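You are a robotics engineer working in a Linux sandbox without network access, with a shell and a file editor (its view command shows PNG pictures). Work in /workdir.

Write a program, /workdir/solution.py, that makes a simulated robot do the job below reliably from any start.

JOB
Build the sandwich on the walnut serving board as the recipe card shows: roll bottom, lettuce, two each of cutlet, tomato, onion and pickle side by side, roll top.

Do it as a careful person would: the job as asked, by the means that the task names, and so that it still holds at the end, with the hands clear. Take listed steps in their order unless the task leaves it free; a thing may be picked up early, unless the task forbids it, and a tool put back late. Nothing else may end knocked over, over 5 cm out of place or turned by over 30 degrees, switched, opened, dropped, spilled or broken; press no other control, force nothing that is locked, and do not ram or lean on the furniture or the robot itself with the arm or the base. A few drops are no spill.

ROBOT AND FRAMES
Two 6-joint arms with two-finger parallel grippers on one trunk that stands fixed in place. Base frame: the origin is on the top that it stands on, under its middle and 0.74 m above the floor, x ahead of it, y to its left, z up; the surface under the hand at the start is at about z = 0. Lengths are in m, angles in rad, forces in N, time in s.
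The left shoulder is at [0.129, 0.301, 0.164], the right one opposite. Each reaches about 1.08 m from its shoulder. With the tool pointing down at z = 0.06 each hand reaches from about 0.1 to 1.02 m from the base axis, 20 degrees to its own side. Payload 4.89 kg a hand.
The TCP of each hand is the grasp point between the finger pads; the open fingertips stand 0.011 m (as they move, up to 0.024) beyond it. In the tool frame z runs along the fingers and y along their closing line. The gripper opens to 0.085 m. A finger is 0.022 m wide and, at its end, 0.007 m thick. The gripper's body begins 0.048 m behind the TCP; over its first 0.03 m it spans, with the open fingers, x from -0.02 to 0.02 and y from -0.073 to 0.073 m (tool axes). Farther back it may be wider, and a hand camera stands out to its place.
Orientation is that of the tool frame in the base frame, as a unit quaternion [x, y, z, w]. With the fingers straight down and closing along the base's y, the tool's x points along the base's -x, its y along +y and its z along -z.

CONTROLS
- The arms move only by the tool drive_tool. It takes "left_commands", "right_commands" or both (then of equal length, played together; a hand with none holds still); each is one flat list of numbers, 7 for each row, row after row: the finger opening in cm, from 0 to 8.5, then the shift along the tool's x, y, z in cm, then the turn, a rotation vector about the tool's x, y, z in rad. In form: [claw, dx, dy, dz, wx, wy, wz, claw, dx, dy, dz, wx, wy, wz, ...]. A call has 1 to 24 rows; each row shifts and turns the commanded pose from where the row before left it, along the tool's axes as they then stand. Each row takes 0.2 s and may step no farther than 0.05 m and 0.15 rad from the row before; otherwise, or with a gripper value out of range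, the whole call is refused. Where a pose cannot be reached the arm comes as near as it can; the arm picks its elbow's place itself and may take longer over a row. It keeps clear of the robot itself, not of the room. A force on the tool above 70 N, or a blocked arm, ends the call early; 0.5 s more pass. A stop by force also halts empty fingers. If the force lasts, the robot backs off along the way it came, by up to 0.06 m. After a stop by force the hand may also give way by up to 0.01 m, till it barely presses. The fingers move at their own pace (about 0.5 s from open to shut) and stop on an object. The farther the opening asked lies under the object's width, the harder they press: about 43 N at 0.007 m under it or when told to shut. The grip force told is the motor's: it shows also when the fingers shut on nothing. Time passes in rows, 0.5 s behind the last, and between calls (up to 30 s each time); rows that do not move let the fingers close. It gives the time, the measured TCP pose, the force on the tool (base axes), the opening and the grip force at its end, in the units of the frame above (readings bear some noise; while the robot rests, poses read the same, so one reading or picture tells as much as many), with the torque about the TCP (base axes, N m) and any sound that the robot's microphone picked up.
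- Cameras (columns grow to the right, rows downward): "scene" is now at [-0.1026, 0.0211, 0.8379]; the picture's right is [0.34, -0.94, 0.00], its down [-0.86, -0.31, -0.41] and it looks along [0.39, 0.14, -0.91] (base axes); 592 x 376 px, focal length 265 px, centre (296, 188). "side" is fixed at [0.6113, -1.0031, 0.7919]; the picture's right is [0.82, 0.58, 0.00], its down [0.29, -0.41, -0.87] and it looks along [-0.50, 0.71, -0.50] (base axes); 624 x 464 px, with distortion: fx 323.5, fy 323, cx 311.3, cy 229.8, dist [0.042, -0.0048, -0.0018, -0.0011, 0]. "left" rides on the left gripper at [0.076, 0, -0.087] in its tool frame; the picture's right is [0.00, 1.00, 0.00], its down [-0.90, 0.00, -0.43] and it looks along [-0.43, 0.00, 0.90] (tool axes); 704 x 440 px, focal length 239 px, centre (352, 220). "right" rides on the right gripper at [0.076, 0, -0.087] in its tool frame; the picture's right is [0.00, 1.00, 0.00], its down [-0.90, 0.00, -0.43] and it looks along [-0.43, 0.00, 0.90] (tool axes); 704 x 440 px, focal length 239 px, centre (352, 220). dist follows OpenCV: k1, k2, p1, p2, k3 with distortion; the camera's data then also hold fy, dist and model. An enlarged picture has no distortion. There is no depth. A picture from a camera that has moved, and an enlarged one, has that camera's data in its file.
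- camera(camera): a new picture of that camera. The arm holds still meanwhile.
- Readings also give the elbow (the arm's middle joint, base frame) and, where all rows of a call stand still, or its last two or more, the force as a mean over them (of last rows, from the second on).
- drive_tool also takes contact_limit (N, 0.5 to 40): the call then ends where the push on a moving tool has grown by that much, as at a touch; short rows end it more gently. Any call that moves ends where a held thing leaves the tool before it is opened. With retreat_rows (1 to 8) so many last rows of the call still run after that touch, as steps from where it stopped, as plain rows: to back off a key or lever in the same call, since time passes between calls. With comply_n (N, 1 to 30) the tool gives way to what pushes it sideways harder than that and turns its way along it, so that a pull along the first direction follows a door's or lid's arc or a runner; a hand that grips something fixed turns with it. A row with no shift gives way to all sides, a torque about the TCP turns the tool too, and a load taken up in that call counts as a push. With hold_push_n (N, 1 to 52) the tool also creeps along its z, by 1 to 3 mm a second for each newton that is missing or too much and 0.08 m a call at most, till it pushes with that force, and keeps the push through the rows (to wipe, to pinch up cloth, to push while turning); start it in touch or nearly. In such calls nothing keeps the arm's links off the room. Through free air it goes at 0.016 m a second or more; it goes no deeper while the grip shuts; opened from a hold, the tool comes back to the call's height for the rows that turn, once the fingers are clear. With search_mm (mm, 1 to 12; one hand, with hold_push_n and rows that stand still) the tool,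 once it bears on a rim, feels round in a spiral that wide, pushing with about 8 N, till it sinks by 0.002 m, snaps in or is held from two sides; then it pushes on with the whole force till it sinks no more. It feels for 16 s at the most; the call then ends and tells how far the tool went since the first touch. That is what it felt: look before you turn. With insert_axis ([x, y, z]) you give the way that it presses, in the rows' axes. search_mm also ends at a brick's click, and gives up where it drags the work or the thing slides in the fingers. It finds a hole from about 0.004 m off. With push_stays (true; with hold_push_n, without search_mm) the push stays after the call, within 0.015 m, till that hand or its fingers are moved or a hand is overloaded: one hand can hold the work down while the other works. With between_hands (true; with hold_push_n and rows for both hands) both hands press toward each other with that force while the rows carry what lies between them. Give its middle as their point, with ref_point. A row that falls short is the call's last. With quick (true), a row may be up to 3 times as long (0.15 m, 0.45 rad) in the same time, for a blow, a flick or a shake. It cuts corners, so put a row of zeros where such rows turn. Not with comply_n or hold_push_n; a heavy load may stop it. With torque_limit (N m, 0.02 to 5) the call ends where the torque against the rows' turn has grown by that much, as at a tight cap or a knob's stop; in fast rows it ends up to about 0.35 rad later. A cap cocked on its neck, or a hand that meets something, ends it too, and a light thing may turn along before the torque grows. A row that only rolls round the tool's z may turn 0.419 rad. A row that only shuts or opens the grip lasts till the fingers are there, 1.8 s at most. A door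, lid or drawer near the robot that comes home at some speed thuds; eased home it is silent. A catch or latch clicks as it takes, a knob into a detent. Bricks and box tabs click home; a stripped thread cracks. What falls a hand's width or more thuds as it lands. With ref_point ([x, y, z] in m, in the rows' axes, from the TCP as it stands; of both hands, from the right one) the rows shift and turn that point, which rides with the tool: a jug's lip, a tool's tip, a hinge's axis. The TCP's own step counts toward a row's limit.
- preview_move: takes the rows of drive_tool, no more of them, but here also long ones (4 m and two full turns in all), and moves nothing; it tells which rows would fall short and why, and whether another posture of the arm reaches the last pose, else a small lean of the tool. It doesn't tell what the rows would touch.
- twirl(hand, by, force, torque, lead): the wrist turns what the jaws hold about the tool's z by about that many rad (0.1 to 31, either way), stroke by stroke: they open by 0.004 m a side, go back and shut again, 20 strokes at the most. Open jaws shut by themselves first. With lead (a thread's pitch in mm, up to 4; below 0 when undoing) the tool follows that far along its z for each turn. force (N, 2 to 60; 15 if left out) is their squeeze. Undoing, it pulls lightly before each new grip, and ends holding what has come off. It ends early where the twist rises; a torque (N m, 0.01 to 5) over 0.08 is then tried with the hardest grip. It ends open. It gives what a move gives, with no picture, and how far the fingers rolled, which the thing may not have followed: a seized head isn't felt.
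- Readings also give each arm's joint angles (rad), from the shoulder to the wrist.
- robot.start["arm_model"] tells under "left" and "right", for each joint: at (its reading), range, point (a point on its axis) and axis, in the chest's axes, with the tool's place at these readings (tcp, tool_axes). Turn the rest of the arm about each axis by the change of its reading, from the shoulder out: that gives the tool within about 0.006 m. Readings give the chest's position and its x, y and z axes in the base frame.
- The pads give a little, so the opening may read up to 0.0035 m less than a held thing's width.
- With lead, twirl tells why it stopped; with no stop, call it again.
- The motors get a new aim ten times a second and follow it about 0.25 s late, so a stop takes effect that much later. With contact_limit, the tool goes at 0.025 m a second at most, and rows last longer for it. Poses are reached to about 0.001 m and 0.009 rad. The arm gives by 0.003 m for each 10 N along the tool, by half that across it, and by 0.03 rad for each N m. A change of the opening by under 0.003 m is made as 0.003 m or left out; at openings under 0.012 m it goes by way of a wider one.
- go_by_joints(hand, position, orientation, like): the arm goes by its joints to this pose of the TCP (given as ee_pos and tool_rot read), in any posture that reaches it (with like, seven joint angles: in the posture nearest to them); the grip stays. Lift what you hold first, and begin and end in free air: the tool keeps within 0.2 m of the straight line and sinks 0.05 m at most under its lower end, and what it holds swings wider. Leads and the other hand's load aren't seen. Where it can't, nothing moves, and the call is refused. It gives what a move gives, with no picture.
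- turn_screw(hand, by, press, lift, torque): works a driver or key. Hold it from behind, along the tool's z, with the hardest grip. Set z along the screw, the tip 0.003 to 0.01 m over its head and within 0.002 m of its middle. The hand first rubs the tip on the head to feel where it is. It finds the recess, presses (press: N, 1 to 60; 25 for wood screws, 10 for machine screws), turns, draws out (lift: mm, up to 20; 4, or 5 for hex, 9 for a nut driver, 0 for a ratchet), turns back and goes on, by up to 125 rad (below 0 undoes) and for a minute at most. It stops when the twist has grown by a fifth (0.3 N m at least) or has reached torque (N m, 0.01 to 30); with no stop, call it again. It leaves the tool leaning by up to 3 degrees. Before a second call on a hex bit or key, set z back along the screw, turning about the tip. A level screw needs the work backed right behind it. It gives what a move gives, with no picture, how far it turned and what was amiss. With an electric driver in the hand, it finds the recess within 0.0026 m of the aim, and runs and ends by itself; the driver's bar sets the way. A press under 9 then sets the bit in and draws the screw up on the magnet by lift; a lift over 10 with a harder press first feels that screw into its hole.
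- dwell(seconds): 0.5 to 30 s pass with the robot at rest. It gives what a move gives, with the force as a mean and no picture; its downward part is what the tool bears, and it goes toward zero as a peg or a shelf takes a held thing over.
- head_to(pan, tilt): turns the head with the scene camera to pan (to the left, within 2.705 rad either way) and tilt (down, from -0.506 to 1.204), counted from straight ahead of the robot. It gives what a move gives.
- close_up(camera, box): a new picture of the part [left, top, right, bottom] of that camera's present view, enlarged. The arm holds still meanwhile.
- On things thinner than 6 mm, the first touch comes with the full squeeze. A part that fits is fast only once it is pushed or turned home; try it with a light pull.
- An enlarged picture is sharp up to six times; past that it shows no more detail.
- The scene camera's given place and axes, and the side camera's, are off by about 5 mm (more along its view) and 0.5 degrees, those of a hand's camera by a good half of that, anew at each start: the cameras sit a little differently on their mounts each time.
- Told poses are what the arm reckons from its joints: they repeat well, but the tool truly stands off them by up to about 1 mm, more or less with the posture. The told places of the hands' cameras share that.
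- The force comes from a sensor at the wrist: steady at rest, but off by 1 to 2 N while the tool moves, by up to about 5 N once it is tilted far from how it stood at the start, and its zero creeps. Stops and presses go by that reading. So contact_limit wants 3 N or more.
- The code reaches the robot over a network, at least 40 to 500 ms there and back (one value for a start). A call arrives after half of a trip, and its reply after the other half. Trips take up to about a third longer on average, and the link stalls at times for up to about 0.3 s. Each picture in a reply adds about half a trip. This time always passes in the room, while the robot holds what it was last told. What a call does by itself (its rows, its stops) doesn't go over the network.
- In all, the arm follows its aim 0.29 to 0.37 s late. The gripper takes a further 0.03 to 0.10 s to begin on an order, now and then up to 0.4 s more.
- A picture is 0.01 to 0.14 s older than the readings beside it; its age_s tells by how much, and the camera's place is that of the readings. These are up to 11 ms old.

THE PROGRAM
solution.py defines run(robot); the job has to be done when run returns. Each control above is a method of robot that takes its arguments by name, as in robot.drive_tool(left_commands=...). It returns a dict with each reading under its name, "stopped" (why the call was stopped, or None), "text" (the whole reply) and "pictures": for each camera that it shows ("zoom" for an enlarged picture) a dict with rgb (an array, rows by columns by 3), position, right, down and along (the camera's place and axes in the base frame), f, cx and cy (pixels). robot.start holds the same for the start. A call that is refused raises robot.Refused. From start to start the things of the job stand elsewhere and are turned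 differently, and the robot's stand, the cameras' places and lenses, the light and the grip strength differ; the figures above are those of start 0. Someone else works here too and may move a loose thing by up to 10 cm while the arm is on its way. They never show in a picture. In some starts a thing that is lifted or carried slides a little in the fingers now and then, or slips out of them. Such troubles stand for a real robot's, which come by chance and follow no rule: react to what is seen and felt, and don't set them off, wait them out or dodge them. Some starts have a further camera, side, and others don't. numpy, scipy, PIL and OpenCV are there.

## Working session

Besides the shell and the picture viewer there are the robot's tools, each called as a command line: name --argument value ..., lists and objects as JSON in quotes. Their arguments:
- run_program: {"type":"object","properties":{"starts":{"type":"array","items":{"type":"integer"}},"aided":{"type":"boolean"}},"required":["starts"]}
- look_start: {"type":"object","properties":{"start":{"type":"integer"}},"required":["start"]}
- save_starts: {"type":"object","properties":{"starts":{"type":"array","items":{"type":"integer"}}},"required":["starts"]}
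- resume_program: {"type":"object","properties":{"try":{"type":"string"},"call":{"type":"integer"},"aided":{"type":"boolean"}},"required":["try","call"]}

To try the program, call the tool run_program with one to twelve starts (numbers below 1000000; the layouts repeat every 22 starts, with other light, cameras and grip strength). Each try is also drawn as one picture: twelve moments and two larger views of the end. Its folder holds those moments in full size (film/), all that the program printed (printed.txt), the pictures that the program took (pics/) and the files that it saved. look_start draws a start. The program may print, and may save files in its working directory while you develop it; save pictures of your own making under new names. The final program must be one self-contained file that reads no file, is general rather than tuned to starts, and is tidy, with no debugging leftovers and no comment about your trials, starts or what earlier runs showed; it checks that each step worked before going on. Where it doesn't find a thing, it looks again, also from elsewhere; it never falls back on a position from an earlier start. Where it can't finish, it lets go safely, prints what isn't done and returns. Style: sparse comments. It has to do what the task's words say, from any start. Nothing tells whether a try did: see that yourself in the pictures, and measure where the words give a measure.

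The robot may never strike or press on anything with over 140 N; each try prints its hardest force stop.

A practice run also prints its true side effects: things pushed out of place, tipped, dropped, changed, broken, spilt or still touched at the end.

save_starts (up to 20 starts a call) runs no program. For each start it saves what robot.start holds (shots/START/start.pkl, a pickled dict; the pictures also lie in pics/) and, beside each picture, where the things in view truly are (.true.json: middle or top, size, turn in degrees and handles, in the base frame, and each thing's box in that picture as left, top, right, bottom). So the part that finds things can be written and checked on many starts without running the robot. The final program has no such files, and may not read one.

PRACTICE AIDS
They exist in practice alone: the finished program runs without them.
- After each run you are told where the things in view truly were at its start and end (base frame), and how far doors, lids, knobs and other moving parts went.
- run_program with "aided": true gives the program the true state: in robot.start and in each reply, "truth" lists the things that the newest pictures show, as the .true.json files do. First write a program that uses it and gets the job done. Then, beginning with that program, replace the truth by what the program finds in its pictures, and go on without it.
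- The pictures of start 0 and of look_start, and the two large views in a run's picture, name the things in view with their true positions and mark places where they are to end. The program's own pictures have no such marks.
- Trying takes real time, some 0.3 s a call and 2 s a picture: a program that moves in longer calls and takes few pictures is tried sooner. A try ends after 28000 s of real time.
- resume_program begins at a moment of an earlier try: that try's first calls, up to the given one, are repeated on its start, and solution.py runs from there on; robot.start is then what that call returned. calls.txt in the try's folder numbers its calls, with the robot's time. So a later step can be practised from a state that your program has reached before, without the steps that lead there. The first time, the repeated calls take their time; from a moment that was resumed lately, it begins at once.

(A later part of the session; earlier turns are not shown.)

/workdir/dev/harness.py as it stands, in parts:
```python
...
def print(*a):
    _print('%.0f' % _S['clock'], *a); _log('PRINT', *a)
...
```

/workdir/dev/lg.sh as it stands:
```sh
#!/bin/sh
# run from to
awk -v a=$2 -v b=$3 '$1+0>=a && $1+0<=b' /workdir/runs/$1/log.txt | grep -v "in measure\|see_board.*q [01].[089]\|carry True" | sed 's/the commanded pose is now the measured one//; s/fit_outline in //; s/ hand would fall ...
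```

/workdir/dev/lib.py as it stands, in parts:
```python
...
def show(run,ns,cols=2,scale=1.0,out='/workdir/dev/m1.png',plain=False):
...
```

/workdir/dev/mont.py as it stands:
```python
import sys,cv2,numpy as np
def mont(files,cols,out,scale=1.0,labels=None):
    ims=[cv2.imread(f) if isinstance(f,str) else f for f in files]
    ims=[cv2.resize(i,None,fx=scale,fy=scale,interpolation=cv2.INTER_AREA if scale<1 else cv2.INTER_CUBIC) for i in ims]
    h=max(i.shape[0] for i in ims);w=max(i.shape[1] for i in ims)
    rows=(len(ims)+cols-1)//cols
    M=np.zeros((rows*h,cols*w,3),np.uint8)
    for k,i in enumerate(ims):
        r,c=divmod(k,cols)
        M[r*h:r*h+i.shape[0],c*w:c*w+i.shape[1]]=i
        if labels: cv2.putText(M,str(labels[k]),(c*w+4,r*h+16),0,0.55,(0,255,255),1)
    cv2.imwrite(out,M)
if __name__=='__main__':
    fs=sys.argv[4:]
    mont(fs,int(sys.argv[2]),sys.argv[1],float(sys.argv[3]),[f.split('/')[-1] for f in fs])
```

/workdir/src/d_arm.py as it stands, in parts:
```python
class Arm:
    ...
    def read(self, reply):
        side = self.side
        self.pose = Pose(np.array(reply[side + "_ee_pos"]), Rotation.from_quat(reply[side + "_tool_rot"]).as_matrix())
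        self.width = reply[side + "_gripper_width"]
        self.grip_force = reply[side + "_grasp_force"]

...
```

```bash
cd /workdir; F='set_opening 0.0[4-9][0-9][0-9] -> [0-9.]* force 0.[0-3]'; G="$F\|check_layer\|spot_near\|let_go\|find call\|place call\|pick call\|preview\|STOP.*changed"; dev/lg.sh 036_start18 194 400 150 | grep -v "$G"; echo; dev/lg.sh 036_start12 150 480 150 | grep -v "$G\|  pick \["
```

```text
 205.9    measure in inspect [37, 39] cutlet [ 402. -142.   37.] yaw 76 tilt 39.1 q 1.00 | err [-0.7 -1.   0.5] dyaw -1.3 true tilt 39
 205.9 free call 139   
 211.9    approach right open 0.014 cost 0.00 tool tilt 0 twist -0.67 at [ 0.363  -0.1326  0.0684]
 221.5    feel_down touch None off [-0.4 -0.  -0.4]
 229.0    set_opening 0.0240 -> 0.0240 force 0.00 fz 0.3
 236.4    measure in inspect [41, 43] cutlet [ 416. -146.   24.] yaw 74 tilt 0.0 q 0.85 | err [-0.6 -1.   0. ] dyaw -3.7 true tilt 0
 240.7    approach right open 0.071 cost 3.83 tool tilt 0 twist 0.94 at [ 0.4164 -0.146   0.039 ]
 240.7    pick [44] cutlet [ 416. -145.   24.] yaw 75 tilt 0.0 q 0.88 | err [-0.8 -0.3  0. ] dyaw -2.8 true tilt 0
 244.8    feel_down touch 14.0 off [ 1.   0.1 14. ]
 244.8 PRINT Trying again: a finger met something beside the cutlet.
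 258.1    measure in inspect [48, 50] cutlet [ 416. -145.   24.] yaw 74 tilt 0.0 q 0.77 | err [-0.7 -0.2  0. ] dyaw -3.5 true tilt 0
 258.1 free call 175   
 263.5    approach right open 0.014 cost 0.00 tool tilt 0 twist -0.88 at [ 0.4163 -0.1452  0.0566]
 268.8    feel_down touch 5.3 off [-0.2  0.3  5.3]
 272.7   push: clock: 272.7 | left_ee_pos: [0.1608, 0.7612, 0.3613] | left_tool_rot: [-0.563, 0.827, 0.0, 0.001] | left_ft_force: [0.6, 0.2, 0.1] | le
 273.8    set_opening 0.0240 -> 0.0240 force 0.00 fz 3.6
 279.9    measure in inspect [54, 52] cutlet [ 416. -145.   24.] yaw 75 tilt 0.0 q 0.80 | err [-0.8 -0.4  0. ] dyaw -3.2 true tilt 0
 287.2    approach right open 0.071 cost 3.45 tool tilt 0 twist -2.19 at [ 0.4162 -0.1454  0.039 ]
 287.2    pick [55] cutlet [ 418. -146.   24.] yaw 75 tilt 0.0 q 0.92 | err [ 0.8 -0.6  0. ] dyaw -3.0 true tilt 0
 291.5    feel_down touch 14.2 off [ 0.3 -0.3 14.2]
 291.5 PRINT Trying again: a finger met something beside the cutlet.
 307.6    measure in inspect [59, 61] cutlet [ 417. -146.   24.] yaw 75 tilt 0.0 q 0.88 | err [-0.4 -1.   0. ] dyaw -3.3 true tilt 0
 307.6 free call 208   
 312.5    approach right open 0.014 cost 0.00 tool tilt 0 twist 2.27 at [ 0.4166 -0.146   0.0566]
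 317.6    feel_down touch 5.4 off [ 0.2 -0.5  5.4]
 321.5   push: clock: 321.5 | left_ee_pos: [0.1608, 0.7612, 0.3613] | left_tool_rot: [-0.563, 0.827, 0.0, 0.001] | left_ft_force: [0.6, 0.0, 0.5] | le
 322.7    set_opening 0.0240 -> 0.0245 force 0.10 fz 2.8
 329.1    measure in inspect [65, 63] cutlet [ 417. -146.   24.] yaw 75 tilt 0.0 q 0.92 | err [-0.5 -1.1  0. ] dyaw -2.8 true tilt 0
 333.6    approach right open 0.071 cost 3.84 tool tilt 0 twist 0.96 at [ 0.4165 -0.1461  0.039 ]
 333.6    pick [66] cutlet [ 417. -145.   24.] yaw 76 tilt 0.0 q 0.88 | err [-0.2 -0.4  0. ] dyaw -2.4 true tilt 0
 337.8    feel_down touch 14.2 off [ 0.2  0.3 14.2]
 337.8 PRINT Trying again: a finger met something beside the cutlet.
 353.5    measure in inspect [70, 72] cutlet [ 420. -145.   24.] yaw 79 tilt 0.0 q 0.43 | err [3. 0. 0.] dyaw 1.5 true tilt 0
 353.5 free call 241   
 359.0    approach right open 0.014 cost 0.30 tool tilt 0 twist 0.17 at [ 0.42   -0.145   0.0566]
 364.4    feel_down touch 5.4 off [0.5 0.1 5.4]
 368.4   push: clock: 368.4 | left_ee_pos: [0.1608, 0.7612, 0.3612] | left_tool_rot: [-0.563, 0.827, 0.0, 0.001] | left_ft_force: [0.7, 0.3, 0.7] | le
 369.9    set_opening 0.0240 -> 0.0240 force 0.10 fz 0.4
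 388.8    measure in inspect [81, 79] cutlet [ 417. -146.   24.] yaw 75 tilt 0.0 q 0.82 | err [-0.5 -0.7  0. ] dyaw -3.1 true tilt 0
 397.3    approach right open 0.071 cost 3.65 tool tilt 0 twist -2.19 at [ 0.4165 -0.1457  0.039 ]
 397.3    pick [82] cutlet [ 418. -146.   24.] yaw 75 tilt 0.0 q 0.90 | err [ 1.2 -0.8  0. ] dyaw -2.9 true tilt 0

 156.6    feel_down touch None off [0.5 0.  0.4]
 173.2    measure in inspect [28, 30] cutlet [462. 156.   8.] yaw 98 tilt 0.0 q 1.00 | err [-1.2  0.2  0. ] dyaw -3.5 true tilt 0
 180.0    approach right open 0.071 cost 0.62 tool tilt 0 twist 0.95 at [0.4618 0.1562 0.023 ]
 186.9    feel_down touch 3.0 off [ 0.1 -0.9  2.9]
 190.1    holds_with 1.0 False last 0.1
 193.2    holds_with 1.0 False last 0.2
 196.2    holds_with 1.0 False last 0.0
 199.3    set_opening 0.0516 -> 0.0516 force 0.90 fz 1.7
 203.7    holds_with 1.0 True last 1.2
 210.9    holds_with 0.25 False last 0.0
 210.9 PRINT Trying again: the cutlet slipped from the fingers.
 228.7    measure in inspect [36, 38] cutlet [461. 156.   8.] yaw 97 tilt 0.0 q 1.00 | err [-1.6  0.2  0. ] dyaw -3.1 true tilt 0
 240.1    approach right open 0.071 cost 0.81 tool tilt 0 twist -2.22 at [0.4614 0.1562 0.023 ]
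 247.1    feel_down touch 2.8 off [ 0.4 -0.3  2.8]
 250.3    set_opening 0.0525 -> 0.0524 force 0.50 fz 1.4
 251.8    holds_with 1.0 False last 0.7
 255.0    holds_with 1.0 False last 0.1
 258.1    set_opening 0.0520 -> 0.0524 force 0.60 fz 0.2
 259.6    holds_with 1.0 False last 0.1
 262.8    set_opening 0.0516 -> 0.0516 force 1.20 fz 1.1
 267.1    holds_with 1.0 False last 0.4
 270.5    set_opening 0.0511 -> 0.0508 force 4.00 fz 1.5
 270.5    holds_with 1.0 True last 4.0
 272.0   STOP call 144 stopped in row 4 (right hand): the held thing left the tool; 
 277.0    holds_with 0.25 False last 0.1
 277.0 PRINT Trying again: the cutlet slipped from the fingers.
 300.7    measure in inspect [46, 44] cutlet [461. 156.   8.] yaw 96 tilt 0.0 q 0.99 | err [-1.1  0.5  0. ] dyaw -3.4 true tilt 0
 308.9    approach right open 0.071 cost 0.83 tool tilt 0 twist 0.90 at [0.4609 0.1565 0.023 ]
 315.9    feel_down touch 2.7 off [ 0.2 -0.   2.7]
 319.1    set_opening 0.0525 -> 0.0524 force 0.40 fz 0.7
 320.5    holds_with 1.0 False last 0.9
 323.6    set_opening 0.0522 -> 0.0524 force 0.60 fz 0.4
 325.1    holds_with 1.0 False last 0.6
 328.1    holds_with 1.0 False last 0.3
 331.2    set_opening 0.0516 -> 0.0520 force 1.20 fz 1.8
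 335.5    holds_with 1.0 True last 1.2
 342.7    holds_with 0.25 False last 0.0
 342.7 PRINT Trying again: the cutlet slipped from the fingers.
 363.1    measure in inspect [54, 52] cutlet [462. 156.   8.] yaw 95 tilt 0.0 q 0.99 | err [-1.5  0.5  0. ] dyaw -2.3 true tilt 0
 375.9    approach right open 0.071 cost 0.85 tool tilt 0 twist -2.26 at [0.4615 0.1565 0.023 ]
 382.8    feel_down touch 2.5 off [-0.2 -0.4  2.5]
 386.1    set_opening 0.0525 -> 0.0524 force 0.60 fz 0.6
 390.4    holds_with 1.0 False last 0.9
 393.5    holds_with 1.0 False last 0.3
 396.5    set_opening 0.0520 -> 0.0528 force 0.40 fz -0.2
 398.0    holds_with 1.0 False last 0.6
 401.0    set_opening 0.0516 -> 0.0520 force 1.40 fz 1.6
 402.5    holds_with 1.0 True last 1.3
 409.5    holds_with 0.25 False last 0.0
 409.5 PRINT Trying again: the cutlet slipped from the fingers.
 435.8    measure in inspect [62, 60] cutlet [460. 157.   8.] yaw 93 tilt 0.0 q 0.99 | err [-1.9  0.9  0. ] dyaw -2.5 true tilt 0
 444.1    approach right open 0.064 cost 0.93 tool tilt 0 twist 0.86 at [0.4601 0.1569 0.023 ]
 451.1    feel_down touch None off [-0.  -0.2  0.5]
 452.6    set_opening 0.0525 -> 0.0532 force 1.90 fz 0.4
 452.6    holds_with 1.0 True last 1.9
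 458.0    holds_with 0.25 True last 2.0
 458.0    check_load [64] cutlet [351.  97.  64.] yaw 87 tilt 2.1 q 1.00 | err [-1.1  1.2 -0.5] dyaw -3.1 true tilt 0
 463.8    feel_down touch None off [ 0.2 -0.  -0.3]
```

```bash
cd /workdir; python3 dev/lib.py 036_start18 48 55; python3 -c "
import sys; sys.path.insert(0,'dev')
from lib import *
show('/workdir/runs/036_start12',[28,31],2,0.8,'/workdir/dev/m2.png')"; sed -n 176,183p runs/036_start18/calls.txt; cat > dev/touch.py <<'EOF'
import sys,glob,re
for d in sorted(sum([glob.glob('runs/'+a+'_*') for a in sys.argv[1:]],[])):
    try: L=open(d+'/log.txt').read().split('\n')
    except: continue
    cur=None; ph=''
    for l in L:
        m=re.search(r'^ *[\d.]+ (pick|place|find|free|gather|check_layer|let_go|stand_back) call',l)
        if m: ph=m.group(1)
        if 'approach' in l: op=re.search(r'open (\S+) cost (\S+) tool tilt (\d+)',l).groups()
        if 'in pick' in l: what=re.search(r'\] (\D+\[[^]]*\]).*?tilt (\S+)',l).groups()
        m=re.search(r'feel_down touch ([\d.]+)',l)
        if m and ph=='pick': cur=[d[5:],what,op,m.group(1),0]
        if cur and 'holds_with' in l and 'False' in l: cur[4]+=1
        if cur and ('PRINT' in l or ph=='check_layer'): print(*cur,l.split('PRINT')[1][15:50] if 'PRINT' in l else 'ok'); cur=None
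EOF
python3 dev/touch.py 01[5-9] 02[0-5] 03[016]
```

```text
176 261.4 s preview_move
177 263.5 s drive_tool
178 264.8 s drive_tool
179 268.8 s drive_tool
180 272.7 s drive_tool
181 273.8 s drive_tool
182 275.6 s drive_tool
183 275.7 s preview_move
017_start2 ('lettuce leaf [231. 122.  14.]', '0.0') ('0.085', '2.97', '0') 20.4 0 a finger met something beside the l
017_start2 ('lettuce leaf [231. 122.  11.]', '0.0') ('0.085', '3.83', '0') 23.0 0 a finger met something beside the l
020_start15 ('cutlet [215. 221.   8.]', '0.0') ('0.071', '2.15', '0') 5.3 0 a finger met something beside the c
020_start15 ('cutlet [215. 220.   8.]', '0.0') ('0.071', '1.77', '0') 5.1 0 a finger met something beside the c
020_start15 ('cutlet [175. 224.   8.]', '0.0') ('0.071', '1.42', '8') 5.2 0 a finger met something beside the c
020_start34 ('cutlet [462. 155.   8.]', '0.0') ('0.071', '0.76', '0') 2.4 0 the cutlet slipped from the fingers
025_start20 ('cutlet [201. 121.   8.]', '0.0') ('0.071', '1.51', '0') 5.8 0 a finger met something beside the c
030_start20 ('cutlet [202. 126.   8.]', '0.0') ('0.071', '1.96', '0') 6.2 0 a finger met something beside the c
030_start20 ('tomato slice [ 299. -166.   10.]', '0.0') ('0.068', '0.56', '0') 0.9 0 ok
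031_start10 ('cutlet [397. 238.   8.]', '0.0') ('0.071', '2.07', '0') 5.9 0 a finger met something beside the c
031_start10 ('cutlet [385. 266.   8.]', '0.0') ('0.071', '1.61', '0') 6.4 0 a finger met something beside the c
031_start10 ('roll top [293. 381.  13.]', '0.0') ('0.074', '3.30', '8') 3.6 0 ok
036_start12 ('cutlet [462. 157.   8.]', '0.0') ('0.071', '0.62', '0') 3.0 4 the cutlet slipped from the fingers
036_start12 ('cutlet [462. 157.   8.]', '0.0') ('0.071', '0.81', '0') 2.8 5 the cutlet slipped from the fingers
036_start12 ('cutlet [462. 157.   8.]', '0.0') ('0.071', '0.83', '0') 2.7 4 the cutlet slipped from the fingers
036_start12 ('cutlet [461. 157.   8.]', '0.0') ('0.071', '0.85', '0') 2.5 4 the cutlet slipped from the fingers
036_start18 ('cutlet [ 416. -145.   24.]', '0.0') ('0.071', '3.83', '0') 14.0 0 a finger met something beside the c
036_start18 ('cutlet [ 418. -146.   24.]', '0.0') ('0.071', '3.45', '0') 14.2 0 a finger met something beside the c
036_start18 ('cutlet [ 417. -145.   24.]', '0.0') ('0.071', '3.84', '0') 14.2 0 a finger met something beside the c
036_start18 ('cutlet [ 418. -146.   24.]', '0.0') ('0.071', '3.65', '0') 14.0 0 a finger met something beside the c
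036_start18 ('cutlet [ 417. -146.   24.]', '0.0') ('0.071', '3.87', '0') 14.6 0 a finger met something beside the c
```

View /workdir/dev/m1.png

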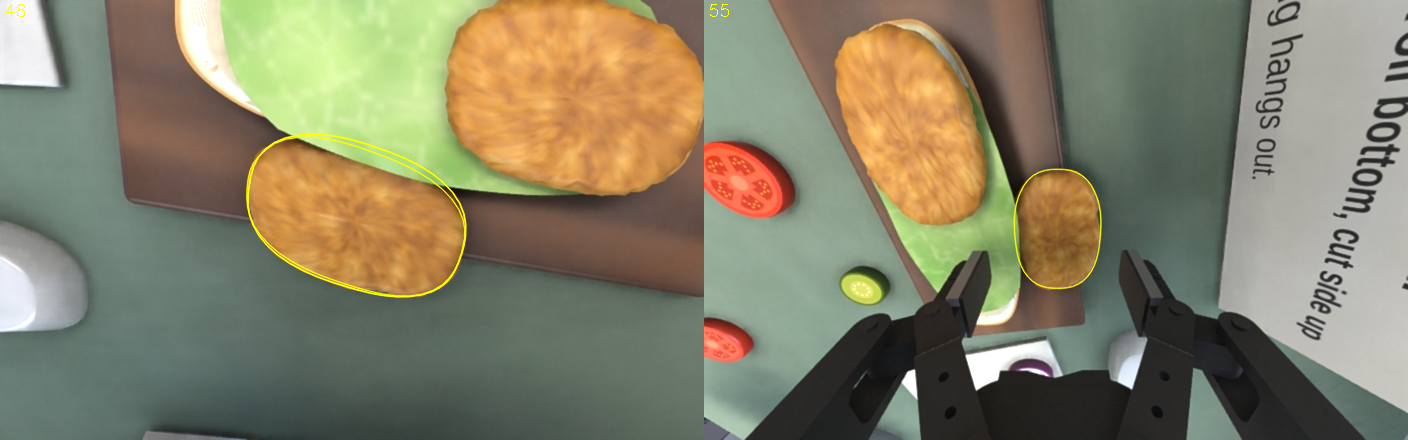

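View /workdir/dev/m2.png

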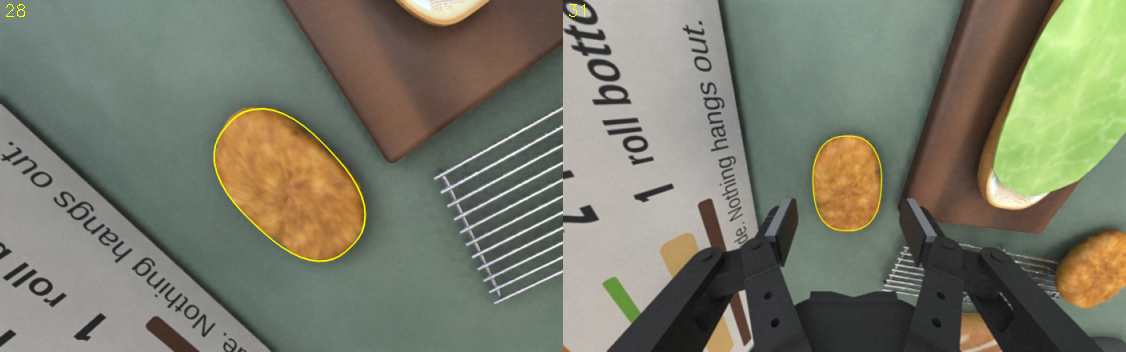

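```bash
cd /workdir; wc -l src/*.py; cat src/a_head.py src/b_kinds.py src/d_arm.py
```

```text
  134 src/a_head.py
   57 src/b_kinds.py
   14 src/b_palette.py
  114 src/c_view.py
  267 src/c_vision.py
  179 src/d_arm.py
   81 src/e_grasp.py
  535 src/f_cook.py
 1381 total
"""Builds the cutlet sandwich of the recipe card on the walnut serving board."""
from dataclasses import dataclass, replace
from functools import cached_property
from itertools import chain, product

import cv2
import numpy as np
from scipy import ndimage
from scipy.optimize import least_squares
from scipy.spatial import ConvexHull
from scipy.spatial.transform import Rotation

UP = np.array([0.0, 0.0, 1.0])
DOWN = np.diag([-1.0, 1.0, -1.0])
FULL_OPENING = 0.085
FINGER_HALF_WIDTH = 0.011
FINGER_THICKNESS = 0.007
PAD_THICKNESS = 0.002
WRIST_OFFSET = 0.134
WRIST_TO_TCP = 0.242


class Trouble(Exception):
    """A step did not work out."""


def turn(vector):
    return Rotation.from_rotvec(vector).as_matrix()


def turn_of(matrix):
    return Rotation.from_matrix(matrix).as_rotvec()


def yawed(angle):
    return turn(UP * angle)


def wrap(angle, period=2 * np.pi):
    return (angle + period / 2) % period - period / 2


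def lean_of(normal):
    """The shortest turn that takes the vertical to this direction."""
    axis = np.cross(UP, normal)
    size = np.linalg.norm(axis)
    return axis * (np.arctan2(size, normal[2]) / size if size > 1e-9 else 0.0)


def apart(a, b):
    """Level distance of two points."""
    return np.linalg.norm(np.asarray(a)[:2] - np.asarray(b)[:2])


def box(xs, ys, zs):
    return np.array([[x, y, z] for x in xs for y in ys for z in zs], float)


def fingertip(opening):
    """How far the fingertips stand beyond the TCP."""
    return np.sqrt(0.05715 ** 2 - (0.0376 - (FULL_OPENING - opening) / 2) ** 2) - 0.0325


def tip_corners(opening):
    ys = [side * (opening / 2 + out) for side in (-1, 1) for out in (0, FINGER_THICKNESS)]
    return box((-FINGER_HALF_WIDTH, FINGER_HALF_WIDTH), ys, [fingertip(opening)])


def hand_parts(opening):
    """Corner points of the gripper's convex parts in the tool frame."""
    def slab(half_x, ys, z):
        return box((-half_x, half_x), ys, [z])

    tip, gap = fingertip(opening), opening / 2
    finger = [slab(0.011, (gap, gap + 0.008), tip), slab(0.011, (gap, gap + 0.016), tip - 0.012),
              slab(0.012, (gap, gap + 0.020), tip - 0.040)]
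    links = [slab(0.020, (gap + 0.002, gap + 0.028), tip - 0.044), slab(0.020, (0.006, 0.066), -0.080)]
    palm = [slab(0.032, (-0.040, 0.040), -0.059), slab(0.036, (-0.040, 0.040), -0.085)]
    return [np.vstack(part) * [1, side, 1] for part in (finger, links) for side in (1, -1)] + [np.vstack(palm)]


def hand_bulk(opening):
    """Points on the hand behind its fingers: knuckles, body, camera and wrist."""
    knuckle = opening / 2 + 0.026
    return np.vstack([box((-0.02, 0.02), (-knuckle, knuckle), [fingertip(opening) - 0.042]),
                      box((-0.02, 0.02), (-0.073, -0.035, 0, 0.035, 0.073), (-0.048, -0.078)),
                      box((0.05, 0.10), (-0.025, 0.025), (-0.078, -0.12)),
                      box((-0.04, 0.04), (-0.04, 0.04), (-0.12, -0.18, -0.24))])


@dataclass(frozen=True, eq=False)
class Pose:
    p: np.ndarray
    R: np.ndarray

    def __matmul__(self, other):
        return Pose(self.p + self.R @ other.p, self.R @ other.R)

    def inverse(self):
        return Pose(-self.R.T @ self.p, self.R.T)

    def apply(self, points):
        return np.asarray(points) @ self.R.T + self.p

    def shifted(self, by):
        return Pose(self.p + by, self.R)

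    def at_height(self, z):
        return Pose(np.array([self.p[0], self.p[1], z]), self.R)

    def is_near(self, other, distance, angle):
        return np.linalg.norm(self.p - other.p) < distance and np.linalg.norm(turn_of(self.R.T @ other.R)) < angle

    @property
    def yaw(self):
        return np.arctan2(self.R[1, 0], self.R[0, 0])

    @property
    def tilt(self):
        return np.arccos(min(1.0, abs(self.R[2, 2])))


def level(x, y, z, yaw=0.0):
    return Pose(np.array([x, y, z], float), yawed(yaw))


def leaning(roll, pitch):
    return Pose(np.zeros(3), turn([roll, pitch, 0.0]))


def hand_down(x, y, z, yaw=0.0):
    return Pose(np.array([x, y, z], float), yawed(yaw) @ DOWN)


@dataclass(frozen=True, eq=False)
class Kind:
    """Size, shape, look and handling of one sort of thing. Its x is its long axis, its origin its middle."""
    name: str
    length: float
    width: float
    height: float
    squareness: float       # exponent of the superellipse that is its outline
    profile: tuple          # (share of the height from the middle, inset) of that outline
    looks: dict             # how much each colour of the palette speaks for it
    squeeze: float = 0.0    # how far under its width the fingers close
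    hold: float = 0.0       # the least grip force that counts as a hold
    tips: float = 0.0025    # height of the gripping fingertips over its underside
    play: float = 0.005     # how far from its place it may lie
    sag: float = 0.0        # how far its ends hang down when it is held by its middle

    @property
    def is_round(self):
        return self.length == self.width

    @cached_property
    def on_edge(self):
        """Its shape from above when it stands steeply."""
        return replace(self, width=1.6 * self.height)

    def outline(self, inset=0.0, count=48):
        angle = np.linspace(0, 2 * np.pi, count, endpoint=False)
        rim = np.column_stack([np.cos(angle), np.sin(angle)])
        rim /= np.linalg.norm(rim, self.squareness, axis=1, keepdims=True)
        return rim * [self.length / 2 - inset, self.width / 2 - inset]

    @cached_property
    def surface(self):
        rings = [(self.outline(inset), share * self.height) for share, inset in self.profile]
        return np.vstack([np.column_stack([ring, np.full(len(ring), z)]) for ring, z in rings])


SLAB = ((-0.5, 0.0), (0.5, 0.0))
BOARD = Kind("serving board", 0.250, 0.130, 0.016, 40, ((-0.45, 0.0), (0.4, 0.0)), {"walnut": 1, "crust": 0.5})
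ROLL_BOTTOM = Kind("roll bottom", 0.180, 0.058, 0.020, 2.8, ((-0.5, 0.006), (-0.1, 0.0), (0.45, 0.0)),
                   {"crumb": 1, "white": 0.6, "crust": 0.4}, squeeze=0.011, hold=1.4, play=0.012, sag=0.015)
LETTUCE = Kind("lettuce leaf", 0.145, 0.073, 0.0015, 2.6, ((0.0, 0.0),),
               {"lettuce": 1, "pickle": 0.3}, squeeze=0.014, tips=-0.011, play=0.014, sag=0.015)
CUTLET = Kind("cutlet", 0.085, 0.055, 0.016, 2.5, ((-0.5, 0.005), (-0.2, 0.0), (0.2, 0.0), (0.5, 0.005)),
              {"cutlet": 1, "crust": 0.3}, squeeze=0.0025, hold=1.0, play=0.006)
TOMATO = Kind("tomato slice", 0.052, 0.052, 0.009, 2, SLAB, {"tomato": 1}, squeeze=0.0045, hold=0.75)
ONION = Kind("onion slice", 0.048, 0.048, 0.009, 2, SLAB, {"onion": 1}, squeeze=0.0023, hold=0.75)
PICKLE = Kind("pickle chip", 0.036, 0.036, 0.009, 2, SLAB, {"pickle": 1}, squeeze=0.003, hold=0.7)
ROLL_TOP = Kind("roll top", 0.180, 0.058, 0.026, 2.8, ((-0.5, 0.0), (-0.1, 0.001), (0.25, 0.007), (0.5, 0.020)),
                {"crust": 1, "crumb": 0.5, "cutlet": 0.5}, squeeze=0.012, hold=1.4, play=0.007, sag=0.010)
FOODS = (ROLL_BOTTOM, ROLL_TOP, LETTUCE, CUTLET, TOMATO, ONION, PICKLE)
BENT_EDGE = 0.0065      # how much narrower a leaf is once it has been gripped

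SINGLE, PAIR = (0.0,), (-0.0445, 0.0445)
RECIPE = ((ROLL_BOTTOM, SINGLE), (LETTUCE, SINGLE), (CUTLET, PAIR), (TOMATO, PAIR), (ONION, PAIR), (PICKLE, PAIR),
          (ROLL_TOP, SINGLE))

class Arm:
    """One arm with its gripper and its camera."""

    def __init__(self, robot, side):
        self.robot, self.side = robot, side
        self.sign = 1 if side == "left" else -1
        self.base = np.array(robot.start["arm_model"][side]["point"][0][:2])
        self.opening = FULL_OPENING
        self.read(robot.start)
        self.seat = self.pose.inverse() @ told_place(robot.start["pictures"][side])
        self.mount_errors = []
        self.gain = np.ones(3, np.float32)
        self.load = self.taken_at = None
        self.trail = [self.pose]

    def read(self, reply):
        side = self.side
        self.pose = Pose(np.array(reply[side + "_ee_pos"]), Rotation.from_quat(reply[side + "_tool_rot"]).as_matrix())
        self.width = reply[side + "_gripper_width"]
        self.grip_force = reply[side + "_grasp_force"]

    def look(self, focus=None):
        """A picture, enlarged round the piece in focus if that is small."""
        picture = self.robot.camera(camera=self.side)["pictures"][self.side]
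        gain = table_gain(picture["rgb"])
        self.gain = self.gain if gain is None else gain
        if self.opening == FULL_OPENING and len(self.mount_errors) < 9:
            self.mount_errors.append(mount_error(View(picture, self.seat, np.zeros(3), self.width, self.gain)))
        setting = (self.seat, np.median(self.mount_errors, axis=0), self.width, self.gain)
        view = View(picture, *setting)
        if focus is None:
            return view
        size = np.array(view.grey.shape[::-1])
        half = size / size[1] * (focus.kind.length / 2 + 0.045) * view.scale(focus.pose.p)
        if half[1] > 0.35 * size[1]:
            return view
        middle = np.clip(view.project(focus.pose.p), half, size - half)
        reply = self.robot.close_up(camera=self.side, box=[float(edge) for edge in (*(middle - half), *(middle + half))])
        return View(reply["pictures"]["zoom"], *setting)

    def wrist_place(self, pose):
        return (pose.p - WRIST_TO_TCP * pose.R[:, 2])[:2] - self.base

    def attitude(self, pose):
        """The hand's yaw, unwound to lie within half a turn of the arm's heading, and its lean in that frame."""
        dx, dy = self.wrist_place(pose)
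        heading = np.arctan2(dy, dx) + self.sign * np.arcsin(min(1.0, WRIST_OFFSET / np.hypot(dx, dy)))
        lean = lean_of(-pose.R[:, 2])
        yaw = heading + wrap(Pose(pose.p, turn(-lean) @ pose.R @ DOWN).yaw - heading)
        return yaw, yawed(-yaw) @ lean, yaw - heading

    def strain(self, pose):
        """How awkward the pose is for the arm; infinite where it is surely out of reach."""
        radius, twist = np.linalg.norm(self.wrist_place(pose)), abs(self.attitude(pose)[2])
        if not 0.23 < radius < 0.93 or twist > 2.85:
            return np.inf
        return 0.1 * twist + 15 * max(0.0, 0.28 - radius) + 8 * max(0.0, radius - 0.86)

    def sweep(self, start, end, floor):
        """Poses from start to end that take the wrist round the front of the arm's base, no lower than floor(xy)."""
        (yaw0, lean0, _), (yaw1, lean1, _) = self.attitude(start), self.attitude(end)
        keep_out = 0.31 if apart(start.p, end.p) > 0.12 or abs(yaw1 - yaw0) > 0.3 else 0.0
        x, y = np.linspace(*(xy * max(1.0, keep_out / np.linalg.norm(xy)) for xy in map(self.wrist_place, (start, end))), 60).T
        x = np.where(np.abs(y) < keep_out, np.maximum(x, np.sqrt(np.abs(keep_out ** 2 - y ** 2))), x)
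        marks = np.concatenate([[0], np.cumsum(np.hypot(np.diff(x), np.diff(y)))])
        poses = [start.at_height(max(start.p[2], floor(start.p[:2])))]
        for s in np.linspace(0, 1, 1 + int(np.clip(max(marks[-1] / 0.06, abs(yaw1 - yaw0) / 0.5), 1, 6))):
            R = yawed((1 - s) * yaw0 + s * yaw1) @ turn((1 - s) * lean0 + s * lean1) @ DOWN
            xy = self.base + [np.interp(s * marks[-1], marks, values) for values in (x, y)] + WRIST_TO_TCP * R[:2, 2]
            poses.append(Pose(np.array([*xy, max((1 - s) * start.p[2] + s * end.p[2], floor(xy))]), R))
        poses += [end.at_height(max(end.p[2], floor(end.p[:2]))), end]
        return [b for a, b in zip([start] + poses, poses) if b is end or not a.is_near(b, 1e-4, 1e-3)]

    def commands(self, poses):
        rows, last = [], self.pose
        for pose in poses:
            step = last.inverse() @ pose
            rows += [self.opening * 100, *(step.p * 100), *turn_of(step.R)]
            last = pose
        return {self.side + "_commands": [float(value) for value in rows]}

    def reaches(self, poses):
        try:
            reply = self.robot.preview_move(**self.commands(poses))
        except self.robot.Refused:
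            return False
        return "fall short" not in reply["text"]

    def rows(self, poses, speed):
        """The way through the poses in even steps, eased in and out."""
        poses = [self.pose] + list(poses)
        steps = [a.inverse() @ b for a, b in zip(poses, poses[1:])]
        costs = [max(np.linalg.norm(s.p) / (0.2 * speed), np.linalg.norm(turn_of(s.R)) / 0.13, 1e-6) for s in steps]
        marks = np.concatenate([[0], np.cumsum(costs)])
        pace = np.ones(int(np.ceil(marks[-1])) + 1)
        pace[[0, -1]] = 0.5
        rows = []
        for mark in np.cumsum(pace) / pace.sum() * marks[-1]:
            i = min(np.searchsorted(marks, mark), len(steps)) - 1
            s = (mark - marks[i]) / costs[i]
            rows.append(poses[i] @ Pose(steps[i].p * s, turn(turn_of(steps[i].R) * s)))
        return rows

    def follow(self, poses, speed=0.2, **options):
        """Drives through the poses. Returns why it stopped early, or None."""
        rows, lags = self.rows(poses, speed) + [poses[-1]], 0
        while rows:
            size = int(np.ceil(len(rows) / np.ceil(len(rows) / 24)))
            reply = self.robot.drive_tool(**self.commands(rows[:size]), **options)
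            self.read(reply)
            if reply["stopped"]:
                return reply["stopped"]
            if self.pose.is_near(rows[size - 1], 0.004, 0.02):
                rows = rows[size:]
                continue
            lags += 1
            if lags > 2:
                return "the arm fell short"
            passed = int(np.argmin([np.linalg.norm(row.p - self.pose.p) + 0.1 * np.linalg.norm(row.R - self.pose.R)
                                    for row in rows[:size]]))
            rows = self.rows(rows[passed:], speed)
        self.trail += poses
        return None

    def feel_down(self, goal, speed=0.008):
        """Creeps to the goal. Returns how far from it something was touched, or None."""
        if self.follow([goal], speed, contact_limit=3.0):
            return np.linalg.norm(self.pose.p - goal.p)
        return None

    def set_opening(self, opening):
        self.opening = min(opening, FULL_OPENING)
        self.read(self.robot.drive_tool(**self.commands([self.pose])))

    def slide_shut(self, opening):
        """Closes the fingers with their tips sliding over what they stand on."""
        openings, rows = np.linspace(self.opening, opening, 13), []
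        for wide, narrow in zip(openings, openings[1:]):
            for rise in (fingertip(narrow) - fingertip(wide), 0.0):
                rows += [float(narrow * 100), 0.0, 0.0, float(-rise * 100), 0.0, 0.0, 0.0]
        self.opening = opening
        self.read(self.robot.drive_tool(**{self.side + "_commands": rows}, hold_push_n=4.0))

    def drag(self, shift):
        """Slides what the fingertips rest on, with a light push on it."""
        goal = self.pose.p + shift
        for _ in range(3):
            rest = (goal - self.pose.p) * [1, 1, 0]
            if np.linalg.norm(rest) > 0.008:
                steps = [self.pose.shifted(rest * share) for share in np.linspace(0, 1, 17)[1:]]
                self.read(self.robot.drive_tool(**self.commands(steps), hold_push_n=4.0))

    def shove(self, shift, rise):
        """Pushes what stands before the fingers, unless that is hard to move."""
        start = self.pose.shifted(UP * rise)
        self.follow([start], 0.02)
        self.follow([start.shifted(shift)], 0.02, contact_limit=4.0)
        self.follow([self.pose.shifted(-0.08 * shift)], 0.05)

    def holds_with(self, force):
        """Whether the grip has this force; where one reading leaves a doubt, by the mean of four."""
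        readings = [self.grip_force]
        while len(readings) < 4 and abs(np.mean(readings) - force) < 0.7 / len(readings):
            self.read(self.robot.dwell(seconds=0.5))
            readings.append(self.grip_force)
        return np.mean(readings) >= force

    def grip(self, kind, narrower=0.0):
        """Closes on a piece, and anew a little farther each time, till it is held lightly."""
        wide = self.opening
        for more in (0.0, 0.1, 0.2, 0.35, 0.55, 0.8, 1.2):
            if more:
                self.set_opening(wide)
            self.set_opening(kind.width - narrower - kind.squeeze * (1 + more))
            if not kind.hold or self.holds_with(kind.hold):
                return
        raise Trouble(f"the fingers didn't get hold of the {kind.name}")
```

```bash
cd /workdir; cat src/e_grasp.py
```

```text
DRAG, SHOVE = 0.035, 0.05
PITCHES = np.radians([0, 8, -8, 16, -16, 24, -24, 32, -32, 40, -40])
COLOUR_HEIGHTS = {"white": 0.006, "other": 0.013, "walnut": 0.016, "crumb": 0.020, "crust": 0.026, "cutlet": 0.029,
                  "lettuce": 0.020, "tomato": 0.015, "onion": 0.015, "pickle": 0.015}


@dataclass(frozen=True, eq=False)
class Grasp:
    pose: Pose
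    opening: float
    cost: float
    pull: tuple = (0.0, 0.0, 0.0)


def clutter(frame, xs, ys, views):
    """The share of this patch of the frame's floor that higher things seem to take up."""
    points = frame.apply(box(np.linspace(*xs, 8), np.linspace(*ys, 8), [0.004]))
    higher = [name for name, height in COLOUR_HEIGHTS.items() if height > points[:, 2].mean() - 0.0015]
    return min(sum(sample(view.colours[name], view.project(points), 0.0).mean() for name in higher) for view in views)


def crowding(frame, kind, opening, views):
    """How little room the open fingers have beside a piece's underside."""
    out = np.array([kind.width / 2 + 0.004, opening / 2 + FINGER_THICKNESS + 0.006])
    return 4 * max(clutter(frame, (-0.014, 0.014), side * out, views) for side in (-1, 1))


def grasps(piece, views):
    """Ways to take the piece across its width, with the hand pitched or not."""
    kind = piece.kind
    closed = kind.width - kind.squeeze
    for spin in np.linspace(0, 2 * np.pi, 24 if kind.is_round else 2, endpoint=False):
        frame = piece.pose @ level(0, 0, -kind.height / 2, spin)
        openings = [min(kind.width + spare, FULL_OPENING) for spare in (0.016, 0.009)]
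        cost, opening = min((crowding(frame, kind, opening, views) + extra, opening)
                            for opening, extra in zip(openings, (0.0, 0.5)))
        for pitch in PITCHES:
            slope, depth = max(np.tan(abs(pitch)), 1e-6), 0.35 * kind.height
            pad_middle = (min(depth / slope, 2 * FINGER_HALF_WIDTH / np.cos(pitch) - depth * slope) - depth * slope) / 2
            tip = [-np.sign(pitch) * (FINGER_HALF_WIDTH * np.cos(pitch) - pad_middle), 0,
                   kind.tips + FINGER_HALF_WIDTH * abs(np.sin(pitch))]
            pose = frame @ Pose(np.array(tip), turn([0, pitch, 0]) @ DOWN) @ level(0, 0, -fingertip(closed))
            lowest = pose.apply(np.vstack([tip_corners(opening), tip_corners(closed)]))[:, 2].min()
            lift = max(0.0, 0.001 - lowest) / frame.R[2, 2]
            yield Grasp(pose.shifted(frame.R[:, 2] * lift), opening, cost + 150 * lift + 3 * abs(pitch))


def ways_out(piece, views):
    """Frames on the piece's floor whose x points where it might be slid, each with how ill that way suits."""
    normal = piece.pose.R[:, 2]
    for swing in np.linspace(0, 2 * np.pi, 12, endpoint=False):
        frame = level(*piece.pose.p[:2], max(0.0, piece.points[:, 2].min()), np.arctan2(normal[1], normal[0]) + swing)
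        half_x, half_y, _ = np.abs(frame.inverse().apply(piece.points)).max(axis=0)
        behind = clutter(frame, (-half_x - 0.025, -half_x - 0.004), (-half_y, half_y), views)
        ahead = sum(clutter(frame, half_x + np.array(xs), (-half_y, half_y), views) for xs in ((0.004, 0.025), (0.025, 0.05)))
        yield frame, 5 * ahead - behind + min(6 * piece.pose.tilt, 1.5) * (1 - np.cos(swing))


def pokes(tip, spins, cost, pull):
    """Ways to bring the nearly shut fingers' tips to a place."""
    opening = 0.014
    for spin, pitch in product(spins, PITCHES[:9]):
        pose = tip @ level(0, 0, FINGER_HALF_WIDTH * abs(np.sin(pitch)), spin) @ leaning(0, pitch)
        yield Grasp(pose @ hand_down(0, 0, fingertip(opening)), opening, cost + 3 * abs(pitch), pull * tip.R[:, 0])


def drags(piece, views):
    """Ways to set the fingertips on top of the piece and drag it to free ground."""
    top = piece.pose.p + piece.pose.R[:, 2] * piece.kind.height / 2
    for frame, cost in ways_out(piece, views):
        yield from pokes(Pose(top, frame.R), np.arange(4) * np.pi / 2, cost, DRAG)


def shoves(piece, views):
    """Ways to set the fingertips behind a leaning piece's edge and push it off what it leans on."""
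    for frame, cost in ways_out(piece, views):
        x, y, z = frame.inverse().apply(piece.points).T
        rear = x[np.abs(y) < 0.018].min()
        low = z[(np.abs(y) < 0.018) & (x < rear + 0.004)].min()
        yield from pokes(frame @ level(rear - FINGER_HALF_WIDTH - 0.006, 0, max(low, 0.003)), (0, np.pi), cost, SHOVE)
```

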